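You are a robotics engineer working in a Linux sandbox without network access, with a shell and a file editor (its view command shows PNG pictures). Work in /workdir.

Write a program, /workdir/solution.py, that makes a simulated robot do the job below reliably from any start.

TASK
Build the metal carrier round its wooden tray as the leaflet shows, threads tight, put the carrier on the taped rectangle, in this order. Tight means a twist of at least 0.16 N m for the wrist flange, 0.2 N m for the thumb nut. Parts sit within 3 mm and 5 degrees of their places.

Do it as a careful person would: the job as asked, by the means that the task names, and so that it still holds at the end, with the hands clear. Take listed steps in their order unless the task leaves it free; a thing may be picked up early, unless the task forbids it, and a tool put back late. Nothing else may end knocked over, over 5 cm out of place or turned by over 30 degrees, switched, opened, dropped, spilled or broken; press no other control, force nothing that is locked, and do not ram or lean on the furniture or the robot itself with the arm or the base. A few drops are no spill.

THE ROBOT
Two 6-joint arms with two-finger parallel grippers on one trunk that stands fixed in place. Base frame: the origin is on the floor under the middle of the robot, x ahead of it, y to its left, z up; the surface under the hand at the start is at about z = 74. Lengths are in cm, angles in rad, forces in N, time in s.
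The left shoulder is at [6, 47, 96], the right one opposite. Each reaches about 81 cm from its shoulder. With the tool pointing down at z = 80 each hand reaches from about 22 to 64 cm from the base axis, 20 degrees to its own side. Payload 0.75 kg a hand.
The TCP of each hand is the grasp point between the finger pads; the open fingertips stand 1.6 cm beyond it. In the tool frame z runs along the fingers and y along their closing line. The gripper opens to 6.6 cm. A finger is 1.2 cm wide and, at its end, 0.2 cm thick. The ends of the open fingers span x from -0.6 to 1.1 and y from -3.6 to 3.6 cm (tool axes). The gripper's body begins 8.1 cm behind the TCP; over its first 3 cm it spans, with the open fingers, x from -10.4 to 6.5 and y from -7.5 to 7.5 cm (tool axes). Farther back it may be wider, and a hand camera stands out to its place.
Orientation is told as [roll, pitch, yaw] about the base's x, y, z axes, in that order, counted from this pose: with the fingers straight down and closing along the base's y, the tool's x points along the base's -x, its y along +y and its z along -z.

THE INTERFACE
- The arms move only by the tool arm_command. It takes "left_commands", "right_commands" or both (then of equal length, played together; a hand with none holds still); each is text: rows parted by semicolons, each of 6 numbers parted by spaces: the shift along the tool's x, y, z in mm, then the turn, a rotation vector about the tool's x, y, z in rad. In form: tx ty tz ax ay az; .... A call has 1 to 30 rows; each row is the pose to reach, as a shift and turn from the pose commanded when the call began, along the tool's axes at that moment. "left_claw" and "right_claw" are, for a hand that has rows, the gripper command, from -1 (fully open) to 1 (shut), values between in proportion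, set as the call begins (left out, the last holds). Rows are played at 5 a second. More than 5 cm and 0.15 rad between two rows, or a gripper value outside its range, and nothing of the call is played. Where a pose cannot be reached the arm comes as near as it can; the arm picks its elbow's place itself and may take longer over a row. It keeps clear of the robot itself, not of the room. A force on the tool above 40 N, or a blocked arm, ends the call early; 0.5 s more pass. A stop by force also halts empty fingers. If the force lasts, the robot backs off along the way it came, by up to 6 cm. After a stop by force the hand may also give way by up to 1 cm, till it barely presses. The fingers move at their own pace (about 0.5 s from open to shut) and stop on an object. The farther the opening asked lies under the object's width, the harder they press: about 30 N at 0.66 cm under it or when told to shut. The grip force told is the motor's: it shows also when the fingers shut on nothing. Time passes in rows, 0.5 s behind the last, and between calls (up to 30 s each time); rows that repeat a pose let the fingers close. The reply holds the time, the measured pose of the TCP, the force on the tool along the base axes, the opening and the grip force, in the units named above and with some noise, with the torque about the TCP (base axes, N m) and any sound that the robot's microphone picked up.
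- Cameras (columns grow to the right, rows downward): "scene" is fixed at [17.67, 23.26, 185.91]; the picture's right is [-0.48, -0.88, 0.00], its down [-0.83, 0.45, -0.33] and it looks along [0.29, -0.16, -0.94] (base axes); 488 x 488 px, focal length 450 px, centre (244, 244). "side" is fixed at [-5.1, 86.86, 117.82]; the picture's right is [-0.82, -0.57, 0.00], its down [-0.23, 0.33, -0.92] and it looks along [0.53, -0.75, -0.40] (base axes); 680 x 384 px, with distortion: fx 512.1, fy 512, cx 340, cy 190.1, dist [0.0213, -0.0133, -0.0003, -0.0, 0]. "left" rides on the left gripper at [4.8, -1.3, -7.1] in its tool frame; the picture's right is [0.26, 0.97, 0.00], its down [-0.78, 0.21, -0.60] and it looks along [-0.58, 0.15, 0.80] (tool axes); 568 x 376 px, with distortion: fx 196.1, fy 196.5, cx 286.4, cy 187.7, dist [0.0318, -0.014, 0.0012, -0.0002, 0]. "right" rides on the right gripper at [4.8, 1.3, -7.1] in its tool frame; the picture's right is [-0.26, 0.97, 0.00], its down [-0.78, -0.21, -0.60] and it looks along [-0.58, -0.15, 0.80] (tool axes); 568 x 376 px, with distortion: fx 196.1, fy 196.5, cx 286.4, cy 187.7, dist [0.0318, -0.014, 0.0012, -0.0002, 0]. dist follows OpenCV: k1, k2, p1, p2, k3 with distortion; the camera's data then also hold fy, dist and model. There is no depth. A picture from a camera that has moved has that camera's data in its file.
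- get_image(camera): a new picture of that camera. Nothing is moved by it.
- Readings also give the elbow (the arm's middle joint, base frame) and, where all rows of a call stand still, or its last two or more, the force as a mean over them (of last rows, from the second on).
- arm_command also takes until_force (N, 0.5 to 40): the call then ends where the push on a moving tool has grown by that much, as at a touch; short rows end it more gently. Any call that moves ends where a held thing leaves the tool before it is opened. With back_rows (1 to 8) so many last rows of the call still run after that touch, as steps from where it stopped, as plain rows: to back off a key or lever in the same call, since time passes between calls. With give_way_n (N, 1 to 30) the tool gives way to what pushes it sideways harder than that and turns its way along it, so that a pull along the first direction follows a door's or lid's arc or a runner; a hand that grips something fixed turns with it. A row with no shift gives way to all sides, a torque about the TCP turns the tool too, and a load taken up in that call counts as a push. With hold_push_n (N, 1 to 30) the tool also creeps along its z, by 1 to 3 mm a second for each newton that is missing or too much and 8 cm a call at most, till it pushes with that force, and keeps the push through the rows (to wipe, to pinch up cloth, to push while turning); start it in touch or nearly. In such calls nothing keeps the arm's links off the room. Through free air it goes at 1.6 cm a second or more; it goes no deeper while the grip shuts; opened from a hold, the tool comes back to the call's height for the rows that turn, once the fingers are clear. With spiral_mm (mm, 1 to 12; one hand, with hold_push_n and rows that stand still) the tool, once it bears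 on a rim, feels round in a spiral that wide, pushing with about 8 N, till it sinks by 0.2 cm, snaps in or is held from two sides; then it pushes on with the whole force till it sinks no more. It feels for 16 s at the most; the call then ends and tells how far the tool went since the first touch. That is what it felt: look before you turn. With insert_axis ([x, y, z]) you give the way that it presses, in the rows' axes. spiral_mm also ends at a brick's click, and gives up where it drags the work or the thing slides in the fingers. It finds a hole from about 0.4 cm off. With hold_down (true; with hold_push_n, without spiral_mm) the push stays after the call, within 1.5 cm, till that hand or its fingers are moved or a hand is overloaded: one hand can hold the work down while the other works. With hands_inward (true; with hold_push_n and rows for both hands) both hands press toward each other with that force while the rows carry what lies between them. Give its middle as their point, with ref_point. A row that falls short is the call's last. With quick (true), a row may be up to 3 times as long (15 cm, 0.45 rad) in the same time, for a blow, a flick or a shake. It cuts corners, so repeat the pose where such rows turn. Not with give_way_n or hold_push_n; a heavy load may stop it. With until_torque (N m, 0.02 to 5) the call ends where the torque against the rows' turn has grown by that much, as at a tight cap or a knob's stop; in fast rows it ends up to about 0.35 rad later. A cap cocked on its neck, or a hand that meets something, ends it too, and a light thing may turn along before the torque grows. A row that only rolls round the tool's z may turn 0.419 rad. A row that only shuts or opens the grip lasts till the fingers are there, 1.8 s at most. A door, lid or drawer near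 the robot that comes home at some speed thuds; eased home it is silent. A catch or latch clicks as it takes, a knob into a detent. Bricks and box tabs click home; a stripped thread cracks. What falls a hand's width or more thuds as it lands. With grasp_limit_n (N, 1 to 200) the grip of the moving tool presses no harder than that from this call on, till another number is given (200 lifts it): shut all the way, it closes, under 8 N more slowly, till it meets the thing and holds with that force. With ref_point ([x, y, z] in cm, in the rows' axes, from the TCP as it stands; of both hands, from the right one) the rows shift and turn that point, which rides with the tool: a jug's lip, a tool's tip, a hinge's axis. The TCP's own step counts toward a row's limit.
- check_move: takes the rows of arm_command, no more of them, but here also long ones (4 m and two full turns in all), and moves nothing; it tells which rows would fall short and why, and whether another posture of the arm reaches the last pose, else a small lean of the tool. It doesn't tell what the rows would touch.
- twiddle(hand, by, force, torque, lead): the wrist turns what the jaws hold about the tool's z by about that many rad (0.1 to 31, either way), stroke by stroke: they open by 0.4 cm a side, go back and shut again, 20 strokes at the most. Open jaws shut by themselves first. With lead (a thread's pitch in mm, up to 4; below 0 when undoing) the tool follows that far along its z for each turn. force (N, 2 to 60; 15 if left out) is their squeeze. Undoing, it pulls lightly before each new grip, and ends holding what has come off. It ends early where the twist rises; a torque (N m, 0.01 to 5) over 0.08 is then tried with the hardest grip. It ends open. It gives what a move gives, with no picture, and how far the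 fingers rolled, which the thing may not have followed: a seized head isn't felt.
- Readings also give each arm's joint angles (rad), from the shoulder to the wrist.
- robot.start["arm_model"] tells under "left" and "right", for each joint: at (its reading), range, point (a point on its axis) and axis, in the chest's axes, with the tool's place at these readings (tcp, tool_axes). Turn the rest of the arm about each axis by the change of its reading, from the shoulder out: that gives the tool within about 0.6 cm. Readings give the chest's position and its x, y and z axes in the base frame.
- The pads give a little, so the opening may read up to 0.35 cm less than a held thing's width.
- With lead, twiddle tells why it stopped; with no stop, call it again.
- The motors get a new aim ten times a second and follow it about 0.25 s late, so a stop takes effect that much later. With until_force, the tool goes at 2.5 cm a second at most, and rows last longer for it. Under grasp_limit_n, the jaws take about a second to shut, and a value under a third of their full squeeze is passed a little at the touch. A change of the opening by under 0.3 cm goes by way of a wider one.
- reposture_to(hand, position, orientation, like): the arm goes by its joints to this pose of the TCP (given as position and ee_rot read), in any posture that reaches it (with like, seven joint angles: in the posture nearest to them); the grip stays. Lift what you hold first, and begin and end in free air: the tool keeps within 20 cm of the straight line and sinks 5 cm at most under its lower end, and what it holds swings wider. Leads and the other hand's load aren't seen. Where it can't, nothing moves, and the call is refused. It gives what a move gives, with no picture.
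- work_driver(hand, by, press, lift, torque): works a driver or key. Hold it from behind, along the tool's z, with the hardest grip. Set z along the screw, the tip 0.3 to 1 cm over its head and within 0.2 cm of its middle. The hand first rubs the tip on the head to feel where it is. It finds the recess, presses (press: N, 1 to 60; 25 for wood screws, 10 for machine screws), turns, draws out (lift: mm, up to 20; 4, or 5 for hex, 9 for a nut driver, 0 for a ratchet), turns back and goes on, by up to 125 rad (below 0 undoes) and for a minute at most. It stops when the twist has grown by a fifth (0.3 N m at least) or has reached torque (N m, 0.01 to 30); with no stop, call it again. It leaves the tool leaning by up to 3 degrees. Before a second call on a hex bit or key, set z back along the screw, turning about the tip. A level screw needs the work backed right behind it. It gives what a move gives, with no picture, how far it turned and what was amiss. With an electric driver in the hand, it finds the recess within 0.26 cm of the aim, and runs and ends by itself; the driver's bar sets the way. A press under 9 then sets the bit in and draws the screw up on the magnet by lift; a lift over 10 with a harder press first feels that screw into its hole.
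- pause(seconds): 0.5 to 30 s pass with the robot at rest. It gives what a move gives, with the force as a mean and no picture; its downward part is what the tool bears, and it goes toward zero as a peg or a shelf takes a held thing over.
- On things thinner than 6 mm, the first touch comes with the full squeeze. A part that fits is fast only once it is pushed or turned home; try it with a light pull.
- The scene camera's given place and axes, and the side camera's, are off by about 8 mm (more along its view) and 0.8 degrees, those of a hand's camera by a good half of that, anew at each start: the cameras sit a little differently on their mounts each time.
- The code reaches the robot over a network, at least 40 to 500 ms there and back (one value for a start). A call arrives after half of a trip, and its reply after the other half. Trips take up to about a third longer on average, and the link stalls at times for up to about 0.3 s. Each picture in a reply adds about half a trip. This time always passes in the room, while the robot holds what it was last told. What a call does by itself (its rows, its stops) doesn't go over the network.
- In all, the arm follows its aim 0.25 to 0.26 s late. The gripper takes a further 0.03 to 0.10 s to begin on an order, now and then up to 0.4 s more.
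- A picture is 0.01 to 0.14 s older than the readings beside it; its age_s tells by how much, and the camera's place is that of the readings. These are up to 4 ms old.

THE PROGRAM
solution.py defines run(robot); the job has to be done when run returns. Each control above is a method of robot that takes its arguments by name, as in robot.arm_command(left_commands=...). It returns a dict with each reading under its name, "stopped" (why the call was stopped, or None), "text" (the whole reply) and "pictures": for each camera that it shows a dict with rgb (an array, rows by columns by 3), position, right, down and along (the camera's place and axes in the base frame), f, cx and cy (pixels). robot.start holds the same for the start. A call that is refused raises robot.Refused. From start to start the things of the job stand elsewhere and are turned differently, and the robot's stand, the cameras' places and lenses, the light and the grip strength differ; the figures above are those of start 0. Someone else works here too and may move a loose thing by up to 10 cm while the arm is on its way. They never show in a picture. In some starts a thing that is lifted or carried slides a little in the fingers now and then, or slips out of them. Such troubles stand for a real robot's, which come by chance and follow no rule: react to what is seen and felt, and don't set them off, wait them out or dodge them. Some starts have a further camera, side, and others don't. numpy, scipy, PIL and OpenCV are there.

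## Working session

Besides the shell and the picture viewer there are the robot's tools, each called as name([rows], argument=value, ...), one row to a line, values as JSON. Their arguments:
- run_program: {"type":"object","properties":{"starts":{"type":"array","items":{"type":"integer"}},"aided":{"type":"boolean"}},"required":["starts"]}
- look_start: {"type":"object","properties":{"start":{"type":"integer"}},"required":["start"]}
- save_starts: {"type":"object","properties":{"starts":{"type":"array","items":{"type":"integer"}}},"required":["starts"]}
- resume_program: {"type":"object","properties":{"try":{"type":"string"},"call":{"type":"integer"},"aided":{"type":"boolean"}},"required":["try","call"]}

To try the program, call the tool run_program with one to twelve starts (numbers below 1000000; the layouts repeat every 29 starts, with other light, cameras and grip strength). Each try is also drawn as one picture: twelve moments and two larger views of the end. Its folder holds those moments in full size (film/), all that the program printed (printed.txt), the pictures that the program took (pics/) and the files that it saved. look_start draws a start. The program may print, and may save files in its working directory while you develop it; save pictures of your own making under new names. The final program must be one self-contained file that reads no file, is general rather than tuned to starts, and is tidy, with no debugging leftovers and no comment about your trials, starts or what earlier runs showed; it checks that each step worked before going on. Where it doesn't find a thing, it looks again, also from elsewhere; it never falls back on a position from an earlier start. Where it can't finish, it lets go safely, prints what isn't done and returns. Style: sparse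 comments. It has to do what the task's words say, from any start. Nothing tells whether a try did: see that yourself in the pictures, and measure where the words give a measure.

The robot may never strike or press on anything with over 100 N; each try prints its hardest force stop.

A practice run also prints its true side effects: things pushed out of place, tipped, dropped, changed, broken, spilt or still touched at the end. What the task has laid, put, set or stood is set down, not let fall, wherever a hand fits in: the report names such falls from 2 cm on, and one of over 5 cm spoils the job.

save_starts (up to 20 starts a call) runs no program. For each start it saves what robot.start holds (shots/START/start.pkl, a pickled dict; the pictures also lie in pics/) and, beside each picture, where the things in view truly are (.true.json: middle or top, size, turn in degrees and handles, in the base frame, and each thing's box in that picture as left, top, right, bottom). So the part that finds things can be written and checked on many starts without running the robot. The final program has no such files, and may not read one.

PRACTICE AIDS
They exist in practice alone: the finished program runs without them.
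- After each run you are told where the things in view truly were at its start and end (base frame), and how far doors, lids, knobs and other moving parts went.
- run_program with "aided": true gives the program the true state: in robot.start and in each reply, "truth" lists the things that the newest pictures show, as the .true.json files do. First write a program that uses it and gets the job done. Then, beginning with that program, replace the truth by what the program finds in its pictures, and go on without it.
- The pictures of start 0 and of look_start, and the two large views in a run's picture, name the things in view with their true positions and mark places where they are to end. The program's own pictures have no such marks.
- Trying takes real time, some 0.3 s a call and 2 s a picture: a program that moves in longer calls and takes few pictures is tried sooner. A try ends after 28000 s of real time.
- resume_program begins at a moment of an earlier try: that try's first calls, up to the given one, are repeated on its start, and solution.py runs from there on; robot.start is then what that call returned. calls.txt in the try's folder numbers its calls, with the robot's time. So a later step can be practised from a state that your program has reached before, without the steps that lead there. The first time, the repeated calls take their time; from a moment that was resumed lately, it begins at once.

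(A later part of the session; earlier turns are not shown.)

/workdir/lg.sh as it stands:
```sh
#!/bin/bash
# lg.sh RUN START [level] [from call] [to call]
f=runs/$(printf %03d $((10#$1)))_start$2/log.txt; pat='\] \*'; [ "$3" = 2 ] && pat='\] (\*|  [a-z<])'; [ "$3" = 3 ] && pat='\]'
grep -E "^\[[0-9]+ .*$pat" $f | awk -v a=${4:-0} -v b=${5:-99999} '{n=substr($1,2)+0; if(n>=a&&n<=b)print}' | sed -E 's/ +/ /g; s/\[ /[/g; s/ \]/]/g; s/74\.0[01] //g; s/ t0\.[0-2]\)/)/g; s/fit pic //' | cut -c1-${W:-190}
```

run_program(starts=[1,3,10,14,16,23,33,37], aided=true)

```text
start 1: the program ran to its end; ended at 1538 s after 730 calls; force stops 0; side effects: fr head is still touched; picture: runs/009_start1/film.png
truly, at the start (base frame, cm): carrier middle [53.2, 1.7, 82.9], turned 6.0 degrees; short wooden tray middle [40.0, 26.4, 75.1], turned 119.0 degrees; inert cartridge middle [32.6, 46.5, 75.4], turned 6.0 degrees; inert cartridge middle [36.0, 46.7, 75.4], turned 6.0 degrees; inert cartridge middle [39.4, 46.9, 75.4], turned 6.0 degrees; inert cartridge middle [42.8, 47.1, 75.4], turned 6.0 degrees; inert cartridge middle [46.2, 47.2, 75.4], turned 6.0 degrees; pierced side plate middle [66.1, 43.6, 82.5], turned -32.0 degrees; pierced side plate middle [70.4, 40.9, 82.5], turned -32.0 degrees; air cylinder head middle [57.1, -28.8, 76.3], turned 133.0 degrees; thumb nut middle [31.6, -5.7, 74.7], turned 73.0 degrees; thumb nut middle [33.7, -26.1, 74.7], turned -73.0 degrees; wrist flange middle [61.7, 23.8, 75.8], turned -106.0 degrees; blue air coupler middle [66.0, 18.2, 75.4], turned -175.0 degrees; blue air coupler middle [55.1, 31.7, 75.4], turned -58.0 degrees; taped rectangle top [42.5, -28.5, 74.0], turned -90.0 degrees
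truly, at the end (base frame, cm): carrier middle [41.4, 21.0, 82.9], turned 79.0 degrees; short wooden tray middle [40.6, 21.0, 75.5], turned 79.0 degrees; inert cartridge middle [34.1, 22.5, 75.7], turned 170.0 degrees; inert cartridge middle [37.2, 21.5, 75.7], turned -8.0 degrees; inert cartridge middle [40.3, 21.0, 75.7], turned -18.0 degrees; inert cartridge middle [43.9, 20.2, 75.7], turned -10.0 degrees; inert cartridge middle [47.1, 19.7, 75.7], turned 172.0 degrees; pierced side plate middle [39.1, 13.2, 81.9], turned -101.0 degrees; pierced side plate middle [42.3, 29.1, 81.9], turned -101.0 degrees; air cylinder head middle [40.8, 21.0, 95.7], turned -101.0 degrees; thumb nut middle [31.6, -5.7, 74.7], turned 73.0 degrees; thumb nut middle [33.7, -26.1, 74.7], turned -73.0 degrees; wrist flange middle [61.7, 23.8, 75.8], turned -106.0 degrees; blue air coupler middle [66.0, 18.2, 75.4], turned -175.0 degrees; blue air coupler middle [55.1, 31.7, 75.4], turned -58.0 degrees; taped rectangle top [42.5, -28.5, 74.0], turned -90.0 degrees
                                                           ~^^^^^^^^^^^^^^^
  File "solution.py", line 2285, in _
    r=f(B,arm,thing,seat); say('  sight',thing.name,mm(seat.miss(thing)),ff(arm),loc(thing)); return r
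  File "solution.py", line 2040, in sight
    self.measure([self.picture(eye) for eye in [self.other(arm)] * seat.watched + [arm]], seat.base, thing)
    ~~~~~~~~~~~~^^^^^^^^^^^^^^^^^^^^^^^^^^^^^^^^^^^^^^^^^^^^^^^^^^^^^^^^^^^^^^^^^^^^^^^^^^^^^^^^^^^^^^^^^^^
  File "solution.py", line 1324, in measure
    raise Unseen(thing)
<run_path>.Unseen: the carrier is not where it should be

[730 1538s p231] real 1796 cpu 85

start 3: the program ran to its end; ended at 640 s after 368 calls; force stops 0; side effects: fr head is still touched; picture: runs/009_start3/film.png
truly, at the start (base frame, cm): carrier middle [41.9, -7.1, 82.9], turned 176.0 degrees; short wooden tray middle [39.5, 21.4, 75.1], turned -86.0 degrees; inert cartridge middle [29.9, 40.7, 75.4], turned 6.0 degrees; inert cartridge middle [33.3, 40.9, 75.4], turned 6.0 degrees; inert cartridge middle [36.7, 41.0, 75.4], turned 6.0 degrees; inert cartridge middle [40.1, 41.2, 75.4], turned 6.0 degrees; inert cartridge middle [43.5, 41.4, 75.4], turned 6.0 degrees; pierced side plate middle [53.2, 32.8, 82.5], turned 7.0 degrees; pierced side plate middle [58.2, 33.4, 82.5], turned 7.0 degrees; air cylinder head middle [47.5, -31.7, 76.3], turned 18.0 degrees; thumb nut middle [38.9, 8.7, 74.7], turned -54.0 degrees; thumb nut middle [61.2, -5.9, 74.7], turned -82.0 degrees; wrist flange middle [74.7, 33.0, 75.8], turned -74.0 degrees; blue air coupler middle [64.4, 18.8, 75.4], turned -118.0 degrees; blue air coupler middle [62.9, -30.8, 75.4], turned -31.0 degrees; taped rectangle top [42.5, -38.5, 74.0], turned -90.0 degrees
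truly, at the end (base frame, cm): carrier middle [40.0, 13.0, 82.9], turned -140.0 degrees; short wooden tray middle [40.3, 12.5, 75.5], turned -140.0 degrees; inert cartridge middle [36.2, 17.5, 75.7], turned 132.0 degrees; inert cartridge middle [37.9, 15.2, 75.7], turned -49.0 degrees; inert cartridge middle [40.1, 12.7, 75.7], turned -53.0 degrees; inert cartridge middle [42.6, 9.8, 75.7], turned -49.0 degrees; inert cartridge middle [44.5, 7.4, 75.7], turned 134.0 degrees; pierced side plate middle [46.7, 17.6, 81.9], turned 40.0 degrees; pierced side plate middle [34.1, 7.1, 81.9], turned 40.0 degrees; air cylinder head middle [40.3, 12.4, 95.3], turned -140.0 degrees; thumb nut middle [29.4, 23.7, 74.7], turned -51.0 degrees; thumb nut middle [61.2, -5.9, 74.7], turned -82.0 degrees; wrist flange middle [74.7, 33.0, 75.8], turned -74.0 degrees; blue air coupler middle [64.4, 18.8, 75.4], turned -118.0 degrees; blue air coupler middle [62.9, -30.8, 75.4], turned -31.0 degrees; taped rectangle top [42.5, -38.5, 74.0], turned -90.0 degrees
                                                           ~^^^^^^^^^^^^^^^
  File "solution.py", line 2285, in _
    r=f(B,arm,thing,seat); say('  sight',thing.name,mm(seat.miss(thing)),ff(arm),loc(thing)); return r
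  File "solution.py", line 2040, in sight
    self.measure([self.picture(eye) for eye in [self.other(arm)] * seat.watched + [arm]], seat.base, thing)
    ~~~~~~~~~~~~^^^^^^^^^^^^^^^^^^^^^^^^^^^^^^^^^^^^^^^^^^^^^^^^^^^^^^^^^^^^^^^^^^^^^^^^^^^^^^^^^^^^^^^^^^^
  File "solution.py", line 1324, in measure
    raise Unseen(thing)
<run_path>.Unseen: the carrier is not where it should be

[368 640s p111] real 805 cpu 47

start 10: the program ran to its end; ended at 981 s after 504 calls; force stops 0; side effects: none; picture: runs/009_start10/film.png
truly, at the start (base frame, cm): carrier middle [49.8, -10.8, 82.9], turned 77.0 degrees; short wooden tray middle [37.9, 18.4, 75.1], turned -85.0 degrees; inert cartridge middle [29.6, 40.0, 75.4], turned 1.0 degrees; inert cartridge middle [33.0, 39.9, 75.4], turned 1.0 degrees; inert cartridge middle [36.4, 39.8, 75.4], turned 1.0 degrees; inert cartridge middle [39.8, 39.7, 75.4], turned 1.0 degrees; inert cartridge middle [43.2, 39.6, 75.4], turned 1.0 degrees; pierced side plate middle [53.8, 31.0, 82.5], turned -10.0 degrees; pierced side plate middle [58.7, 30.1, 82.5], turned -10.0 degrees; air cylinder head middle [62.6, -38.4, 76.3], turned 159.0 degrees; thumb nut middle [29.1, -3.9, 74.7], turned 86.0 degrees; thumb nut middle [28.7, -13.3, 74.7], turned 124.0 degrees; wrist flange middle [73.6, 33.5, 75.8], turned 38.0 degrees; blue air coupler middle [30.6, 5.2, 75.4], turned -117.0 degrees; blue air coupler middle [55.7, 10.1, 75.4], turned 30.0 degrees; taped rectangle top [42.5, -38.5, 74.0], turned -90.0 degrees
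truly, at the end (base frame, cm): carrier middle [39.1, 14.1, 82.9], turned 58.0 degrees; short wooden tray middle [38.4, 14.5, 75.5], turned 58.0 degrees; inert cartridge middle [29.7, 40.0, 75.4], turned 0.0 degrees; inert cartridge middle [33.1, 39.9, 75.4], turned 0.0 degrees; inert cartridge middle [36.5, 39.8, 75.4], turned 0.0 degrees; inert cartridge middle [32.5, 18.2, 75.7], turned -32.0 degrees; inert cartridge middle [35.6, 16.2, 75.7], turned 152.0 degrees; pierced side plate middle [53.8, 31.0, 82.5], turned -10.0 degrees; pierced side plate middle [58.7, 30.1, 82.5], turned -10.0 degrees; air cylinder head middle [62.6, -38.4, 76.3], turned 159.0 degrees; thumb nut middle [47.9, 29.6, 74.7], turned -151.0 degrees; thumb nut middle [49.7, 39.7, 74.7], turned 93.0 degrees; wrist flange middle [73.6, 33.5, 75.8], turned 38.0 degrees; blue air coupler middle [27.9, 25.4, 75.4], turned 157.0 degrees; blue air coupler middle [55.7, 10.1, 75.4], turned 30.0 degrees; taped rectangle top [42.5, -38.5, 74.0], turned -90.0 degrees
                                     ~^^^^^^^^^^^^^^^
  File "solution.py", line 2298, in _
    say('* TROUBLE',trouble,'<'.join(x.name for x in tb[::-1] if x.name not in('_','<lambda>'))[:90]); snap(B); return f(B,trouble)
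                                                                                                                       ~^^^^^^^^^^^
  File "solution.py", line 2114, in recover
    self.find(thing)
    ~~~~~~~~~^^^^^^^
  File "solution.py", line 1536, in find
    raise Trouble(f"the {thing.name} is nowhere to be seen")
<run_path>.Trouble: the cartridge is nowhere to be seen

[504 981s p156] real 1053 cpu 63

start 14: the program ran to its end; ended at 666 s after 360 calls; force stops 0; side effects: fr head is still touched; picture: runs/009_start14/film.png
truly, at the start (base frame, cm): carrier middle [41.3, -8.9, 82.9], turned -86.0 degrees; short wooden tray middle [38.1, 16.0, 75.1], turned -102.0 degrees; inert cartridge middle [25.9, 41.5, 75.4], turned 0.0 degrees; inert cartridge middle [29.3, 41.4, 75.4], turned 0.0 degrees; inert cartridge middle [32.7, 41.2, 75.4], turned 0.0 degrees; inert cartridge middle [36.1, 41.0, 75.4], turned 0.0 degrees; inert cartridge middle [39.5, 40.8, 75.4], turned 0.0 degrees; pierced side plate middle [54.6, 30.6, 82.5], turned 10.0 degrees; pierced side plate middle [59.5, 31.4, 82.5], turned 10.0 degrees; air cylinder head middle [37.5, -40.1, 76.3], turned -121.0 degrees; thumb nut middle [26.0, -16.0, 74.7], turned 126.0 degrees; thumb nut middle [60.3, -20.7, 74.7], turned -138.0 degrees; wrist flange middle [53.2, 12.2, 75.8], turned -168.0 degrees; blue air coupler middle [53.1, 41.6, 75.4], turned 54.0 degrees; blue air coupler middle [59.4, 18.5, 75.4], turned -178.0 degrees; taped rectangle top [37.5, -38.5, 74.0], turned -90.0 degrees
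truly, at the end (base frame, cm): carrier middle [35.7, 16.1, 82.9], turned -100.0 degrees; short wooden tray middle [36.3, 15.9, 75.5], turned -100.0 degrees; inert cartridge middle [29.8, 17.1, 75.7], turned 172.0 degrees; inert cartridge middle [32.7, 16.3, 75.7], turned -9.0 degrees; inert cartridge middle [36.0, 15.9, 75.7], turned -13.0 degrees; inert cartridge middle [39.8, 15.4, 75.7], turned -8.0 degrees; inert cartridge middle [42.7, 14.6, 75.7], turned 174.0 degrees; pierced side plate middle [37.8, 23.9, 81.9], turned -100.0 degrees; pierced side plate middle [34.9, 7.8, 81.9], turned 80.0 degrees; air cylinder head middle [36.4, 15.9, 95.8], turned 80.0 degrees; thumb nut middle [26.0, -16.0, 74.7], turned 126.0 degrees; thumb nut middle [60.3, -20.7, 74.7], turned -138.0 degrees; wrist flange middle [53.2, 12.2, 75.8], turned -168.0 degrees; blue air coupler middle [53.1, 41.6, 75.4], turned 54.0 degrees; blue air coupler middle [59.4, 18.5, 75.4], turned -178.0 degrees; taped rectangle top [37.5, -38.5, 74.0], turned -90.0 degrees
                                                           ~^^^^^^^^^^^^^^^
  File "solution.py", line 2285, in _
    r=f(B,arm,thing,seat); say('  sight',thing.name,mm(seat.miss(thing)),ff(arm),loc(thing)); return r
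  File "solution.py", line 2040, in sight
    self.measure([self.picture(eye) for eye in [self.other(arm)] * seat.watched + [arm]], seat.base, thing)
    ~~~~~~~~~~~~^^^^^^^^^^^^^^^^^^^^^^^^^^^^^^^^^^^^^^^^^^^^^^^^^^^^^^^^^^^^^^^^^^^^^^^^^^^^^^^^^^^^^^^^^^^
  File "solution.py", line 1324, in measure
    raise Unseen(thing)
<run_path>.Unseen: the carrier is not where it should be

[360 666s p103] real 850 cpu 46

start 16: the program ran to its end; ended at 347 s after 165 calls; force stops 0; side effects: none; picture: runs/009_start16/film.png
truly, at the start (base frame, cm): carrier middle [38.3, -15.9, 82.9], turned -93.0 degrees; short wooden tray middle [36.6, 15.7, 75.1], turned -87.0 degrees; inert cartridge middle [28.9, 41.7, 75.4], turned -7.0 degrees; inert cartridge middle [32.2, 41.1, 75.4], turned -7.0 degrees; inert cartridge middle [35.6, 40.5, 75.4], turned -7.0 degrees; inert cartridge middle [38.9, 40.0, 75.4], turned -7.0 degrees; inert cartridge middle [42.3, 39.4, 75.4], turned -7.0 degrees; pierced side plate middle [52.4, 34.6, 82.5], turned -16.0 degrees; pierced side plate middle [57.2, 33.2, 82.5], turned -16.0 degrees; air cylinder head middle [58.0, -25.7, 76.3], turned -79.0 degrees; thumb nut middle [23.5, -13.7, 74.7], turned 89.0 degrees; thumb nut middle [56.0, 1.2, 74.7], turned 41.0 degrees; wrist flange middle [57.8, 14.4, 75.8], turned -133.0 degrees; blue air coupler middle [70.0, 28.9, 75.4], turned 0.0 degrees; blue air coupler middle [59.7, -11.1, 75.4], turned -150.0 degrees; taped rectangle top [37.5, -38.5, 74.0], turned -90.0 degrees
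truly, at the end (base frame, cm): carrier middle [38.3, -15.8, 82.9], turned -93.0 degrees; short wooden tray middle [39.1, -15.8, 75.5], turned -93.0 degrees; inert cartridge middle [28.9, 41.7, 75.4], turned -7.0 degrees; inert cartridge middle [32.2, 41.1, 75.4], turned -7.0 degrees; inert cartridge middle [35.6, 40.5, 75.4], turned -7.0 degrees; inert cartridge middle [38.9, 40.0, 75.4], turned -7.0 degrees; inert cartridge middle [42.3, 39.4, 75.4], turned -7.0 degrees; pierced side plate middle [52.4, 34.6, 82.5], turned -16.0 degrees; pierced side plate middle [57.2, 33.2, 82.5], turned -16.0 degrees; air cylinder head middle [58.0, -25.7, 76.3], turned -79.0 degrees; thumb nut middle [23.5, -13.7, 74.7], turned 89.0 degrees; thumb nut middle [56.0, 1.2, 74.7], turned 41.0 degrees; wrist flange middle [57.8, 14.4, 75.8], turned -133.0 degrees; blue air coupler middle [70.0, 28.9, 75.4], turned 0.0 degrees; blue air coupler middle [59.7, -11.1, 75.4], turned -150.0 degrees; taped rectangle top [37.5, -38.5, 74.0], turned -90.0 degrees
.station(cost, suits)
  File "solution.py", line 1880, in station
    gap = self.berth(spots)
  File "solution.py", line 1774, in berth
    return np.minimum(np.concatenate(gaps), self.inland(poses.p) - 10.5)
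                                            ~~~~~~~~~~~^^^^^^^^^
  File "solution.py", line 1443, in inland
    sides = ConvexHull(self.table).equations
            ~~~~~~~~~~^^^^^^^^^^^^
  File "scipy/spatial/_qhull.pyx", line 2492, in scipy.spatial._qhull.ConvexHull.__init__
  File "scipy/spatial/_qhull.pyx", line 280, in scipy.spatial._qhull._Qhull.__init__
ValueError: No points given

[165 346s p67] real 398 cpu 58

start 23: the program ran to its end; ended at 494 s after 293 calls; force stops 0; side effects: none; picture: runs/009_start23/film.png
truly, at the start (base frame, cm): carrier middle [45.6, -6.2, 82.9], turned -89.0 degrees; short wooden tray middle [37.9, 18.7, 75.1], turned -80.0 degrees; inert cartridge middle [31.3, 37.4, 75.4], turned 9.0 degrees; inert cartridge middle [34.7, 37.8, 75.4], turned 9.0 degrees; inert cartridge middle [38.1, 38.1, 75.4], turned 9.0 degrees; inert cartridge middle [41.5, 38.5, 75.4], turned 9.0 degrees; inert cartridge middle [44.9, 38.8, 75.4], turned 9.0 degrees; pierced side plate middle [60.4, 20.3, 82.5], turned -18.0 degrees; pierced side plate middle [65.1, 18.7, 82.5], turned -18.0 degrees; air cylinder head middle [47.3, -38.9, 76.3], turned -106.0 degrees; thumb nut middle [30.7, -18.5, 74.7], turned -150.0 degrees; thumb nut middle [32.3, -32.8, 74.7], turned 5.0 degrees; wrist flange middle [63.6, -20.2, 75.8], turned -66.0 degrees; blue air coupler middle [60.9, -10.2, 75.4], turned 149.0 degrees; blue air coupler middle [64.7, 43.0, 75.4], turned 82.0 degrees; taped rectangle top [42.5, -38.5, 74.0], turned -90.0 degrees
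truly, at the end (base frame, cm): carrier middle [39.2, 13.4, 82.9], turned -134.0 degrees; short wooden tray middle [39.8, 12.7, 75.5], turned 46.0 degrees; inert cartridge middle [44.8, 7.9, 75.7], turned -41.0 degrees; inert cartridge middle [42.1, 10.3, 75.7], turned 144.0 degrees; inert cartridge middle [39.7, 12.8, 75.7], turned -42.0 degrees; inert cartridge middle [37.1, 15.1, 75.7], turned 142.0 degrees; inert cartridge middle [35.1, 17.5, 75.7], turned -42.0 degrees; pierced side plate middle [60.4, 20.3, 82.5], turned -18.0 degrees; pierced side plate middle [65.1, 18.7, 82.5], turned -18.0 degrees; air cylinder head middle [47.3, -38.9, 76.3], turned -106.0 degrees; thumb nut middle [30.7, -18.5, 74.7], turned -150.0 degrees; thumb nut middle [32.3, -32.8, 74.7], turned 5.0 degrees; wrist flange middle [63.6, -20.2, 75.8], turned -66.0 degrees; blue air coupler middle [60.9, -10.2, 75.4], turned 149.0 degrees; blue air coupler middle [64.7, 43.0, 75.4], turned 82.0 degrees; taped rectangle top [42.5, -38.5, 74.0], turned -90.0 degrees
                                                          ~^^^^^^^^^^^^^^^
  File "solution.py", line 2294, in _
    r=f(B,things,seat,*a); say('* installed',seat.thing.name,mm(seat.miss(seat.thing)),loc(seat.thing)); return r
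  File "solution.py", line 2090, in install
    self.fetch([t for t in things if t.on(self.carrier)] or things, seat)
    ~~~~~~~~~~^^^^^^^^^^^^^^^^^^^^^^^^^^^^^^^^^^^^^^^^^^^^^^^^^^^^^^^^^^^
  File "solution.py", line 2016, in fetch
    raise Trouble(f"the {things[0].name} cannot be brought to its place")
<run_path>.Trouble: the cartridge cannot be brought to its place

[293 494s p88] real 619 cpu 40

start 33: the program ran to its end; ended at 1087 s after 527 calls; force stops 0; side effects: none; picture: runs/009_start33/film.png
truly, at the start (base frame, cm): carrier middle [46.8, 5.0, 82.9], turned -90.0 degrees; short wooden tray middle [42.4, 30.8, 75.1], turned -81.0 degrees; inert cartridge middle [35.0, 49.1, 75.4], turned 10.0 degrees; inert cartridge middle [38.3, 49.6, 75.4], turned 10.0 degrees; inert cartridge middle [41.7, 50.0, 75.4], turned 10.0 degrees; inert cartridge middle [45.1, 50.5, 75.4], turned 10.0 degrees; inert cartridge middle [48.4, 51.0, 75.4], turned 10.0 degrees; pierced side plate middle [59.7, 43.3, 82.5], turned 12.0 degrees; pierced side plate middle [64.6, 44.4, 82.5], turned 12.0 degrees; air cylinder head middle [31.3, -5.1, 76.3], turned 89.0 degrees; thumb nut middle [60.6, 14.0, 74.7], turned -1.0 degrees; thumb nut middle [46.6, -21.5, 74.7], turned -11.0 degrees; wrist flange middle [65.9, 19.9, 75.8], turned 46.0 degrees; blue air coupler middle [60.3, 28.1, 75.4], turned 130.0 degrees; blue air coupler middle [62.1, -15.5, 75.4], turned -102.0 degrees; taped rectangle top [42.5, -28.5, 74.0], turned -90.0 degrees
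truly, at the end (base frame, cm): carrier middle [42.6, 17.8, 82.9], turned -105.0 degrees; short wooden tray middle [43.5, 17.6, 75.5], turned 76.0 degrees; inert cartridge middle [49.9, 15.8, 75.7], turned -10.0 degrees; inert cartridge middle [36.9, 19.3, 75.7], turned -12.0 degrees; inert cartridge middle [40.3, 18.4, 75.7], turned 166.0 degrees; inert cartridge middle [46.9, 16.8, 75.7], turned 166.0 degrees; inert cartridge middle [43.5, 17.6, 75.7], turned 125.0 degrees; pierced side plate middle [45.3, 25.4, 81.9], turned -104.0 degrees; pierced side plate middle [41.3, 9.8, 81.9], turned 75.0 degrees; air cylinder head middle [43.4, 17.5, 91.7], turned -105.0 degrees; thumb nut middle [42.7, 28.5, 75.1], turned 36.0 degrees; thumb nut middle [46.6, -21.5, 74.7], turned -11.0 degrees; wrist flange middle [65.9, 19.9, 75.8], turned 46.0 degrees; blue air coupler middle [60.3, 28.1, 75.4], turned 130.0 degrees; blue air coupler middle [62.1, -15.5, 75.4], turned -102.0 degrees; taped rectangle top [42.5, -28.5, 74.0], turned -90.0 degrees
)) if thing.period and thing.name!='cartridge' else np.round(thing.rel(grip.held(grip.pad))-grip.pad,2),loc(thing)); return r
  File "solution.py", line 1661, in take
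    self.grasp(arm, thing, grip)
    ~~~~~~~~~~^^^^^^^^^^^^^^^^^^
  File "solution.py", line 1653, in grasp
    self.come_to(arm, thing, grip)
    ~~~~~~~~~~~~^^^^^^^^^^^^^^^^^^
  File "solution.py", line 1637, in come_to
    self.measure([self.picture(arm)], thing)
    ~~~~~~~~~~~~^^^^^^^^^^^^^^^^^^^^^^^^^^^^
  File "solution.py", line 1324, in measure
    raise Unseen(thing)
<run_path>.Unseen: the nut is not where it should be

[527 1087s p132] real 1363 cpu 58

start 37: the program ran to its end; ended at 1526 s after 749 calls; force stops 2, the hardest at 40 N; side effects: fr plate0 is still touched; picture: runs/009_start37/film.png
truly, at the start (base frame, cm): carrier middle [36.9, -11.9, 82.9], turned 91.0 degrees; short wooden tray middle [38.2, 15.4, 75.1], turned -85.0 degrees; inert cartridge middle [27.9, 45.8, 75.4], turned -8.0 degrees; inert cartridge middle [31.2, 45.1, 75.4], turned -8.0 degrees; inert cartridge middle [34.5, 44.5, 75.4], turned -8.0 degrees; inert cartridge middle [37.9, 43.9, 75.4], turned -8.0 degrees; inert cartridge middle [41.2, 43.2, 75.4], turned -8.0 degrees; pierced side plate middle [59.2, 35.8, 82.5], turned -17.0 degrees; pierced side plate middle [63.9, 34.3, 82.5], turned -17.0 degrees; air cylinder head middle [59.0, -42.9, 76.3], turned 61.0 degrees; thumb nut middle [52.3, 2.1, 74.7], turned 152.0 degrees; thumb nut middle [43.8, -29.5, 74.7], turned -25.0 degrees; wrist flange middle [54.2, 18.5, 75.8], turned -100.0 degrees; blue air coupler middle [57.9, -16.8, 75.4], turned -4.0 degrees; blue air coupler middle [62.7, 15.3, 75.4], turned -35.0 degrees; taped rectangle top [37.5, -33.5, 74.0], turned -90.0 degrees
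truly, at the end (base frame, cm): carrier middle [36.7, 17.3, 82.9], turned 91.0 degrees; short wooden tray middle [35.9, 17.2, 75.5], turned -89.0 degrees; inert cartridge middle [29.4, 16.9, 75.7], turned -177.0 degrees; inert cartridge middle [32.3, 17.0, 75.7], turned 2.0 degrees; inert cartridge middle [35.8, 17.0, 75.7], turned -177.0 degrees; inert cartridge middle [39.5, 17.1, 75.7], turned 4.0 degrees; inert cartridge middle [42.6, 17.1, 75.7], turned -177.0 degrees; pierced side plate middle [36.1, 8.7, 85.1], turned -89.0 degrees; pierced side plate middle [63.9, 34.1, 82.5], turned -21.0 degrees; air cylinder head middle [59.0, -42.9, 76.3], turned 61.0 degrees; thumb nut middle [52.3, 2.1, 74.7], turned 152.0 degrees; thumb nut middle [43.8, -29.5, 74.7], turned -25.0 degrees; wrist flange middle [54.2, 18.5, 75.8], turned -100.0 degrees; blue air coupler middle [57.9, -16.8, 75.4], turned -4.0 degrees; blue air coupler middle [62.7, 15.3, 75.4], turned -35.0 degrees; taped rectangle top [37.5, -33.5, 74.0], turned -90.0 degrees
", line 2228, in <lambda>
    f=getattr(cls,name); setattr(cls,name,lambda self,*a,**k:h(f,self,*a,**k))
                                                             ~^^^^^^^^^^^^^^^
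  File "solution.py", line 2294, in _
    r=f(B,things,seat,*a); say('* installed',seat.thing.name,mm(seat.miss(seat.thing)),loc(seat.thing)); return r
  File "solution.py", line 2093, in install
    fasten(arm, thing, seat)
    ~~~~~~^^^^^^^^^^^^^^^^^^
  File "solution.py", line 2084, in lay
    raise Trouble(f"the {thing.name} does not go into its place")
<run_path>.Trouble: the plate does not go into its place

[749 1526s p252] real 1844 cpu 102
```

```bash
cd /workdir && ls runs | tail -9 && for s in 1 3 14; do echo == $s; W=170 ./lg.sh 9 $s 1 | head -50; done
```

```text
008_start8
009_start1
009_start10
009_start14
009_start16
009_start23
009_start3
009_start33
009_start37
== 1
[0 0s p0] * STEP 0 finding the parts
[72 165s p32] * STEP 1 room for the tray
[72 165s p32] * STEP 2 the tray
[72 165s p32] * take left tray (40.33 26.08 y119.0) lean30 skew0 cost0.6
[113 260s p42] * installed tray [-0.11 0.09 -0.04|-0.0 0.1 -0.2] T[-0.1 0.12 1.5] y-1 t0
[113 260s p42] * STEP 3 room for building
[131 308s p47] * drag (53.61 1.84 74.03 y6.9) for (41.00 21.00 y81.9) -> (41.25 20.72 74.05 y79.1 t0.4) [([41.4, 21.0, 82.9], 79.0)]
[131 308s p47] * STEP 4 the cartridges
[131 308s p47] * take left cartridge (46.41 47.10 75.37 y-86.8) lean0 skew0 cost0.0
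[155 359s p53] * installed cartridge [-0.06 0.24 -0.07|0.0 -0.9 0.8] T[-0.15 -6.74 1.7] y94 t91
[155 359s p53] * take left cartridge (43.04 46.89 75.37 y-86.8) lean0 skew0 cost0.0
[181 412s p59] * installed cartridge [0.23 0.03 0.02|0.0 1.6 -0.3] T[-0.35 -3.62 1.7] y-88 t91
[181 412s p59] * take left cartridge (39.57 46.70 75.37 y-86.8) lean-15 skew0 cost0.2
[208 468s p65] * installed cartridge [-0.10 0.15 -0.11|0.0 -0.6 0.5] T[-0.23 -0.03 1.7] y93 t91
[208 468s p65] * take left cartridge (36.24 46.54 75.37 y-86.8) lean0 skew0 cost0.0
[233 518s p71] * installed cartridge [0.23 0.09 0.01|-0.0 1.5 0.1] T[-0.33 3.11 1.7] y-88 t91
[233 518s p71] * take left cartridge (32.86 46.32 75.37 y-86.8) lean0 skew0 cost0.1
[258 566s p77] * installed cartridge [-0.05 -0.13 0.01|-0.0 -0.5 -2.3] T[0.08 6.75 1.7] y91 t91
[258 566s p77] * STEP 5 the side plates
[258 566s p77] * take left plate (66.39 43.45 75.00 y148.3) lean30 skew0 cost3.4
[368 797s p108] * TROUBLE the plate does not go into its place lay<install<persist
[395 841s p118] * installed plate [0.03 -0.01 0.06|-0.2 -0.0 -0.1] T[-8.1 0.07 7.9] y-180 t0
[395 841s p118] * take left plate (70.77 41.11 75.00 y148.1) lean30 skew18 cost11.3
[502 1060s p150] * TROUBLE the plate does not go into its place lay<install<persist
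[590 1225s p186] * TROUBLE the plate does not go into its place lay<install<persist
[672 1374s p214] * installed plate [-0.03 0.03 0.15|-0.3 -0.0 0.2] T[8.12 -0.04 7.9] y-180 t0
[672 1374s p214] * STEP 6 the head
[672 1374s p214] * take right head (57.37 -29.12 y132.8) lean15 skew0 cost0.2
[691 1424s p218] * set_down head (36.00 0.00 y-45.0) -> (36.15 0.27 74.09 y-44.9)
[691 1424s p218] * take left head (36.15 0.27 74.09 y-44.9) lean-15 skew0 cost0.2
[703 1456s p221] * TROUBLE the carrier is not where it should be measure<sight<align<lay<install<persist
[708 1472s p223] * TROUBLE the carrier is not where it should be measure<sight<align<lay<install<persist
[713 1486s p225] * TROUBLE the carrier is not where it should be measure<sight<align<lay<install<persist
[720 1506s p227] * TROUBLE the carrier is not where it should be measure<sight<align<lay<install<persist
[725 1520s p229] * TROUBLE the carrier is not where it should be measure<sight<align<lay<install<persist
== 3
[0 0s p0] * STEP 0 finding the parts
[42 99s p18] * STEP 1 room for the tray
[42 99s p18] * STEP 2 the tray
[42 99s p18] * take left tray (39.02 21.61 y94.3) lean15 skew0 cost0.2
[80 150s p32] * installed tray [0.14 0.08 -0.11|-0.0 0.1 0.1] T[0.15 0.01 1.5] y0 t0
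[80 150s p32] * STEP 3 room for building
[80 150s p32] * take left nut (38.72 8.89 y-0.1) lean0 skew0 cost0.0
[97 180s p36] * set_down nut (29.00 24.00 y0.0) -> (29.06 23.78 74.03 y-0.8)
[112 209s p40] * drag (41.71 -7.63 y176.0) for (39.50 13.50 y-139.0) -> (40.18 12.81 74.09 y-141.2) [([39.9, 13.2, 82.9], -141.0)]
[112 209s p40] * STEP 4 the cartridges
[112 209s p40] * take left cartridge (43.08 41.72 75.37 y-86.4) lean0 skew0 cost0.0
[137 253s p46] * installed cartridge [-0.01 0.25 0.00|-0.0 0.6 0.8] T[0.09 6.56 1.7] y-86 t91
[137 253s p46] * take left cartridge (39.72 41.44 75.38 y-86.5) lean0 skew0 cost0.0
[159 289s p52] * installed cartridge [-0.16 -0.06 0.12|0.0 -0.0 0.4] T[0.07 3.36 1.7] y92 t91
[159 289s p52] * take left cartridge (36.37 41.17 75.38 y-86.5) lean-15 skew0 cost0.2
[185 337s p58] * installed cartridge [-0.09 -0.15 0.02|-0.0 -0.3 -0.2] T[0.11 0.24 1.7] y-87 t91
[185 337s p58] * take left cartridge (33.00 40.98 75.38 y-86.6) lean0 skew0 cost0.2
[208 372s p64] * installed cartridge [0.24 0.03 -0.05|0.0 -0.2 0.1] T[0.27 -3.23 1.7] y93 t91
[208 372s p64] * take left cartridge (29.62 40.74 75.38 y-86.6) lean15 skew0 cost0.2
[232 406s p70] * installed cartridge [-0.07 -0.29 0.13|-0.0 -0.6 -0.5] T[0.02 -6.59 1.7] y-88 t91
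[232 406s p70] * STEP 5 the side plates
[232 406s p70] * take left plate (52.82 32.82 75.00 y6.9) lean-15 skew0 cost0.7
[274 465s p84] * installed plate [-0.00 0.04 -0.03|-0.0 -0.2 -0.1] T[-8.09 0.08 7.9] y-180 t0
[274 465s p84] * take left plate (57.83 33.45 75.00 y6.8) lean-15 skew0 cost1.0
[313 525s p94] * installed plate [-0.03 0.08 0.02|0.1 1.5 -0.0] T[8.31 0.03 7.9] y-180 t2
[313 525s p94] * STEP 6 the head
[313 525s p94] * take right head (47.45 -31.68 y18.0) lean0 skew0 cost0.0
[330 556s p98] * set_down head (35.00 -8.00 y135.0) -> (35.08 -8.01 74.11 y135.1)
[330 556s p98] * take left head (35.08 -8.01 74.11 y135.1) lean-30 skew0 cost0.7
[343 587s p101] * TROUBLE the carrier is not where it should be measure<sight<align<lay<install<persist
[348 596s p103] * TROUBLE the carrier is not where it should be measure<sight<align<lay<install<persist
[353 606s p105] * TROUBLE the carrier is not where it should be measure<sight<align<lay<install<persist
[358 616s p107] * TROUBLE the carrier is not where it should be measure<sight<align<lay<install<persist
[363 630s p109] * TROUBLE the carrier is not where it should be measure<sight<align<lay<install<persist
== 14
[0 0s p0] * STEP 0 finding the parts
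[35 86s p16] * STEP 1 room for the tray
[35 86s p16] * STEP 2 the tray
[35 86s p16] * take left tray (37.82 16.20 y78.2) lean30 skew0 cost1.3
[74 149s p26] * installed tray [0.16 0.03 0.03|-0.1 0.5 0.0] T[0.15 -0.01 1.5] y0 t0
[74 149s p26] * STEP 3 room for building
[91 189s p30] * drag (41.82 -8.80 y-85.4) for (35.00 16.50 y-100.4) -> (35.27 16.23 74.02 y-99.2) [([35.0, 16.2, 82.9], -100.0)]
[91 189s p30] * STEP 4 the cartridges
[91 189s p30] * take left cartridge (39.00 41.07 75.37 y-92.3) lean0 skew0 cost0.0
[116 228s p36] * installed cartridge [-0.16 0.24 0.03|0.0 -0.0 0.8] T[0.36 6.47 1.7] y-87 t91
[116 228s p36] * take left cartridge (35.67 41.15 75.37 y-92.5) lean0 skew0 cost0.1
[145 276s p42] * installed cartridge [-0.13 0.30 -0.06|0.0 -0.3 0.3] T[-0.06 3.66 1.7] y93 t91
[145 276s p42] * take left cartridge (32.29 41.28 75.37 y-92.6) lean-15 skew0 cost0.2
[170 318s p48] * installed cartridge [-0.06 -0.28 0.17|0.0 0.1 -0.6] T[0.12 0.34 1.7] y-88 t91
[170 318s p48] * take left cartridge (28.90 41.43 75.37 y-92.6) lean-15 skew0 cost0.3
[195 358s p54] * installed cartridge [0.23 0.18 0.23|-0.0 0.6 0.2] T[0.34 -3.18 1.7] y93 t91
[195 358s p54] * take left cartridge (25.49 41.57 75.37 y-92.5) lean-15 skew0 cost0.4
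[219 397s p60] * installed cartridge [0.04 -0.25 0.05|0.0 0.7 -0.8] T[0.04 -6.68 1.7] y-88 t91
[219 397s p60] * STEP 5 the side plates
[219 397s p60] * take left plate (54.17 30.51 75.00 y10.5) lean0 skew0 cost0.6
[250 447s p70] * installed plate [0.21 -0.05 0.12|0.2 2.1 0.4] T[-7.85 0.05 7.9] y0 t2
[250 447s p70] * take left plate (59.11 31.56 75.00 y10.4) lean15 skew0 cost1.2
[303 540s p86] * installed plate [-0.02 -0.16 0.08|-0.9 1.6 0.1] T[8.31 -0.05 7.9] y-180 t2
[303 540s p86] * STEP 6 the head
[303 540s p86] * take right head (37.10 -39.96 y59.4) lean0 skew0 cost0.0
[319 572s p90] * set_down head (31.00 -4.50 y135.0) -> (31.15 -4.36 74.07 y135.0)
[319 572s p90] * take left head (31.15 -4.36 74.07 y135.0) lean-15 skew0 cost0.2
[334 606s p93] * TROUBLE the carrier is not where it should be measure<sight<align<lay<install<persist
[340 622s p95] * TROUBLE the carrier is not where it should be measure<sight<align<lay<install<persist
[345 633s p97] * TROUBLE the carrier is not where it should be measure<sight<align<lay<install<persist
[350 644s p99] * TROUBLE the carrier is not where it should be measure<sight<align<lay<install<persist
[355 655s p101] * TROUBLE the carrier is not where it should be measure<sight<align<lay<install<persist
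```

```bash
cd /workdir && W=200 ./lg.sh 9 3 3 330 348; echo; W=200 ./lg.sh 9 33 1 250
```

```text
[330 556s p98] 97 right head sh0.85 ti0.91 pa0.81 off2.4 d [0.04 -0.06 0.13] [0.1 0.1 -0.]
[330 556s p98] * set_down head (35.00 -8.00 y135.0) -> (35.08 -8.01 74.11 y135.1)
[330 556s p98] * take left head (35.08 -8.01 74.11 y135.1) lean-30 skew0 cost0.7
[335 571s p99] 98 left head sh0.83 ti0.93 pa0.49 off1.1 d [-0.1 0.01 -0.05] [0.1 0.1 -0.1]
[336 572s p99] settle True 0 [-0.06 -0.08 0.19|-0.1 -0.1 -0.0]
[338 576s p99] settle True 1 [-0.05 -0.05 0.11|-0.2 -0.0 0.3]
[341 580s p100] 99 left head sh0.63 ti0.88 pa0.63 off1.4 d [0. -0.13 -0.08] [-0.7 -0.7 -0.3]
[341 580s p100] taken w3.76 F[2. -3. -11.] inhand [0.08 -0.05 0.18|-0.0 -0.6 0.3] T[17.41 12.11 4.5] y-85 t0
[343 587s p101] 100 left carrier sh0.94 ti1.00 pa0.02 off0.3 d [-0.04 0.06 0.] [0. -0. 0.2]
[343 587s p101] 100 left head sh0.64 ti0.77 pa0.61 off1.5 d [0.03 -0.03 -0.23] [-0.3 -0.3 0.1]
[343 587s p101] * TROUBLE the carrier is not where it should be measure<sight<align<lay<install<persist
[345 591s p102] 101 right carrier sh0.86 ti0.84 pa0.42 off0.5 d [0. 0.06 0.02] [0. 0. 0.1]
[348 596s p103] 102 left carrier sh0.87 ti1.00 pa0.02 off0.4 d [-0.08 0.07 -0.] [-0. 0. 0.]
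[348 596s p103] 102 left head sh0.63 ti0.78 pa0.61 off0.3 d [-0. -0.01 -0.04] [0.1 -0.1 -0.1]
[348 596s p103] * TROUBLE the carrier is not where it should be measure<sight<align<lay<install<persist

[283 490s p82] * installed plate [0.00 -0.07 0.09|0.1 1.6 -0.1] T[8.37 -0.01 7.9] y-180 t2
[283 490s p82] * STEP 6 the head
[283 490s p82] * take left head (31.43 -5.17 y88.8) lean15 skew0 cost0.3
[350 627s p91] * TROUBLE the head does not go into its place lay<install<persist
[418 767s p97] * TROUBLE the head does not go into its place lay<install<persist
[443 810s p102] * installed head [0.16 0.06 0.08|0.6 -0.3 0.0] T[0.04 0.01 17.7] y0 t0
[443 810s p102] * STEP 7 the thumb nuts
[443 810s p102] * take left nut (60.90 13.61 y-0.0) lean-30 skew0 cost0.9
[461 839s p106] * set_down nut (55.50 30.50 y-60.0) -> (55.56 30.46 73.99 y-59.9)
[461 839s p106] * take left nut (55.56 30.46 73.99 y-59.9) lean0 skew0 cost0.0
[477 862s p111] * lowered 1 [0.30 -0.05 1.59|0.3 -0.1 -0.0] w2.51 F[0. -0. 11.] tool (42.06 31.00 93.68 y25.2 t0.3) T[-9.49 -0.02 18.5] y-62 t1
[479 872s p112] * spiral 1 [0.29 -0.46 0.73|0.7 0.1 -0.0] w2.44 F[-2. -0. 0.] tool (41.58 30.95 92.88 y25.3 t0.5) T[-9.46 -0.42 18.1] y-75 t41
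[482 921s p113] * twiddled dz -0.60 0 [-0.30 -0.41 -0.85|0.5 1.9 -0.0] w0.87 F[1. -0. -2.] tool (41.93 31.46 91.29 y128.9 t1.8) T[-9.46 -0.92 17.5] y-149 t87
[486 968s p114] * twiddled dz -16.40 0 [-0.30 -0.41 -0.85|0.5 1.9 -0.0] w6.61 F[-2. 0. -4.] tool (43.71 30.74 92.24 y14.0 t2.6) T[-10.37 -3.36 1.1] y140 t0
[490 1038s p115] * twiddled dz 0.00 0 [-0.30 -0.41 -0.85|0.5 1.9 -0.0] w6.55 F[-2. 3. -6.] tool (46.07 27.25 93.30 y-7.5 t3.5) T[-10.36 -3.37 1.1] y141 t0
[494 1043s p116] * TROUBLE the nut is not where it should be measure<install<persist
[506 1064s p122] * take left nut (45.73 26.94 89.24 y-60.6 t1.9) lean0 skew0 cost0.0
[509 1068s p123] * TROUBLE the nut is not where it should be measure<come_to<grasp<take<fetch<install<persist
[511 1070s p124] * take left nut (45.74 27.07 89.26 y-60.7 t1.9) lean0 skew0 cost0.0
[513 1073s p125] * TROUBLE the nut is not where it should be measure<come_to<grasp<take<fetch<install<persist
[515 1075s p126] * take left nut (45.78 27.11 89.25 y-60.9 t1.9) lean0 skew0 cost0.0
[517 1077s p127] * TROUBLE the nut is not where it should be measure<come_to<grasp<take<fetch<install<persist
[519 1079s p128] * take left nut (45.78 27.10 89.26 y-60.9 t1.9) lean0 skew0 cost0.0
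[521 1082s p129] * TROUBLE the nut is not where it should be measure<come_to<grasp<take<fetch<install<persist
[525 1085s p131] * take left nut (45.80 27.07 89.26 y-60.8 t1.9) lean0 skew0 cost0.0
```

```bash
cd /workdir && cat vw.py; python vw.py 009_start3:99,100:a 009_start14:92:a 009_start1:220:a s=1.5 c=2
```

```text
# vw.py RUN:START:pic[,pic..][:r|a|c] ... [s=scale] [c=cols]   r raw, a all believed things, default = fits; add z to crop to the last fit
from ba import *
def show(spec,s):
    run,st,pics,*mode=spec.split(':'); mode=(mode or [''])[0]; d=loadrun('%03d_start%s'%(int(run),st)); out=[]
    for i in map(int,pics.split(',')):
        v=view_of(d,i); S=v.p['state']
        fits={f['i']:f for f in v.p['fits']}
        items=[(SH(S[j][0]),Pose(*f['rel'])) for j,f in fits.items()]
        if 'a' in mode: items=[(SH(n),v.cam.inv@Pose(*T)) for n,T in S if T is not None]
        if 'l' in mode: items=items[-1:]
        crop=None
        if 'z' in mode:
            sh,rel=items[-1]; uv=v.project(rel(visible(v,sh,rel,v.fing)[:,:3])); a=np.maximum(uv.min(0)-25,0).astype(int); b=(uv.max(0)+25).astype(int); crop=(*a,*b)
        out.append(lab(draw(v,[] if 'r' in mode else items,s,crop,v.fing,col=(255,255,0),gam=.75),'%s p%d'%(st,i)))
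    return out
if __name__=='__main__':
    o=dict(a.split('=') for a in sys.argv[1:] if '=' in a)
    ims=[i for a in sys.argv[1:] if '=' not in a for i in show(a,int(o.get('s',1)))]
    mont(ims,int(o.get('c',min(len(ims),3 if o.get('s','1')=='1' else 2))))Traceback (most recent call last):
  File "/workdir/vw.py", line 18, in <module>
    ims=[i for a in sys.argv[1:] if '=' not in a for i in show(a,int(o.get('s',1)))]
                                                                 ~~~^^^^^^^^^^^^^^
ValueError: invalid literal for int() with base 10: '1.5'
```

```bash
cd /workdir && python vw.py 9:3:100:r 9:3:100:a 9:33:110:r 9:33:110:a 9:33:111:r 9:33:111:a s=1 c=2; W=220 ./lg.sh 9 33 3 461 486
```

```text
[461 839s p106] 105 left nut sh0.97 ti1.00 pa1.00 off0.3 d [-0.1 -0.02 -0.] [-0. 0. -0.]
[461 839s p106] * set_down nut (55.50 30.50 y-60.0) -> (55.56 30.46 73.99 y-59.9)
[461 839s p106] * take left nut (55.56 30.46 73.99 y-59.9) lean0 skew0 cost0.0
[463 842s p107] 106 left nut sh0.99 ti1.00 pa1.00 off0.1 d [0.01 -0.03 0.] [-0. -0. 0.1]
[465 844s p107] settle True 1 [0.06 0.00 -0.04|-0.2 -0.1 0.0]
[466 846s p107] settle True 0 [-0.10 -0.03 0.01|0.1 0.4 -0.2]
[469 851s p108] 107 left nut sh0.98 ti1.00 pa0.79 off1.8 d [-0.08 -0.04 -0.04] [-0.3 -0.2 0.]
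[469 851s p108] taken w2.51 F[3. -0. -7.] inhand [0.1 -0.03 0.14] T[-9.8 13.8 4.2] y33 t1
[471 856s p109] 108 left carrier sh0.89 ti0.81 pa0.33 off3.5 d [0.75 -0.47 -0.01] [0.1 0. -0.9]
[471 856s p109] 108 left head sh0.81 ti0.59 pa0.36 off1.1 d [-0.04 -0.01 -0.01] [0.1 0.7 0.3]
[471 856s p109] 108 left nut sh0.96 ti0.76 pa0.79 off1.4 d [-0.06 0.05 0.] [0. -0.1 0.]
[471 856s p109] sight nut [-0.19 -1.06 3.28|1.5 -0.4 -0.0] w2.51 F[12. -5. -0.] T[-9.91 -1.06 20.2] y-62 t1
[474 859s p110] 109 left carrier sh0.94 ti0.77 pa0.31 off0.6 d [0.1 0.01 0.01] [-0.1 -0. 0.2]
[474 859s p110] 109 left head sh0.89 ti0.47 pa0.19 off1.2 d [-0.05 -0.07 0.04] [0.1 0.3 0.2]
[474 859s p110] 109 left nut sh0.99 ti0.77 pa0.79 off0.9 d [-0.03 0.03 -0.02] [0.1 -0.2 0.]
[474 859s p110] sight nut [0.23 0.04 2.23|0.5 0.1 -0.0] w2.51 F[2. 0. 5.] T[-9.49 -0.02 19.2] y-62 t1
[475 860s p110] settle True 1 [0.04 -0.02 0.02|0.1 -0.2 0.0]
[475 860s p110] aligned [0.01 0.04 2.19|0.2 0.1 -0.0]
[477 862s p111] 110 left carrier sh0.94 ti0.78 pa0.30 off0.4 d [0.05 0.07 -0.01] [-0. 0. -0.1]
[477 862s p111] 110 left head sh0.79 ti0.45 pa0.17 off0.5 d [0.04 -0.02 0.02] [0. 0. 0.1]
[477 862s p111] 110 left nut sh0.99 ti0.76 pa0.79 off0.7 d [-0.01 0.03 -0.] [0.1 -0.2 0.]
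[477 862s p111] * lowered 1 [0.30 -0.05 1.59|0.3 -0.1 -0.0] w2.51 F[0. -0. 11.] tool (42.06 31.00 93.68 y25.2 t0.3) T[-9.49 -0.02 18.5] y-62 t1
[478 872s p111] <arm_command> the left tool went since the first touch: [-0.48, -0.04, -0.83] | stopped in row 3 (left hand): it sank and bears again, or is held from two sides; the commanded pose is now the measured one
[479 872s p112] 111 left carrier sh0.95 ti0.79 pa0.29 off0.4 d [-0.03 -0.01 -0.02] [-0. 0. -0.2]
[479 872s p112] 111 left head sh0.79 ti0.25 pa0.19 off1.2 d [-0.02 -0.09 0.04] [0.1 0.2 0.1]
[479 872s p112] 111 left nut sh0.56 ti0.88 pa0.73 off1.4 d [0.06 0.04 -0.11] [0.1 -0.4 0.]
[479 872s p112] * spiral 1 [0.29 -0.46 0.73|0.7 0.1 -0.0] w2.44 F[-2. -0. 0.] tool (41.58 30.95 92.88 y25.3 t0.5) T[-9.46 -0.42 18.1] y-75 t41
[480 920s p112] <twiddle> fingers rolled: 0.0 | strokes: 0 | stopped: the grip shut on nothing
[482 921s p113] 112 left carrier sh0.85 ti0.92 pa0.21 off5.4 d [0.82 -0.95 -0.03] [-0.1 -0.1 -2.9]
[482 921s p113] 112 left carrier sh0.92 ti0.92 pa0.20 off1.3 d [0.86 -0.99 0.02] [-0. 0. -3.4]
[482 921s p113] 112 left head sh0.81 ti0.00 pa0.02 off0.8 d [-0.01 0.06 -0.04] [-0. 0.2 0.]
[482 921s p113] 112 left nut sh0.53 ti0.50 pa0.14 off0.9 d [0.07 0.1 -0.32] [-0. 0.1 0.]
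[482 921s p113] 112 left nut sh0.64 ti0.50 pa0.23 off1.9 d [-0.35 -0.58 1.69] [1.1 -0.4 0.1]
[482 921s p113] * twiddled dz -0.60 0 [-0.30 -0.41 -0.85|0.5 1.9 -0.0] w0.87 F[1. -0. -2.] tool (41.93 31.46 91.29 y128.9 t1.8) T[-9.46 -0.92 17.5] y-149 t87
[484 967s p113] <twiddle> heard: thud | stopped: the force on the tool changed by as much as was asked; the commanded pose is now the measured one | fingers rolled: 2.269 | strokes: 2
[486 968s p114] 113 left carrier sh0.31 ti0.32 pa0.22 off2.2 d [-0.27 -0.51 0.01] [0.1 0. 0.2]
[486 968s p114] 113 left carrier sh0.65 ti0.78 pa0.30 off2.8 d [1.55 -2.62 -0.02] [0.1 -0.1 -7.4]
[486 968s p114] 113 left head sh0.80 ti0.53 pa0.24 off1.5 d [-0.1 -0.07 0.03] [0.3 0.5 0.2]
[486 968s p114] 113 left nut sh0.52 ti0.32 pa0.41 off2.3 d [-0.34 0.08 -0.59] [-0.2 -0.3 0.]
[486 968s p114] 113 left nut sh0.50 ti0.19 pa0.57 off1.1 d [-0.21 0.08 -0.18] [1.9 -1.2 -0.1]
[486 968s p114] * twiddled dz -16.40 0 [-0.30 -0.41 -0.85|0.5 1.9 -0.0] w6.61 F[-2. 0. -4.] tool (43.71 30.74 92.24 y14.0 t2.6) T[-10.37 -3.36 1.1] y140 t0
```

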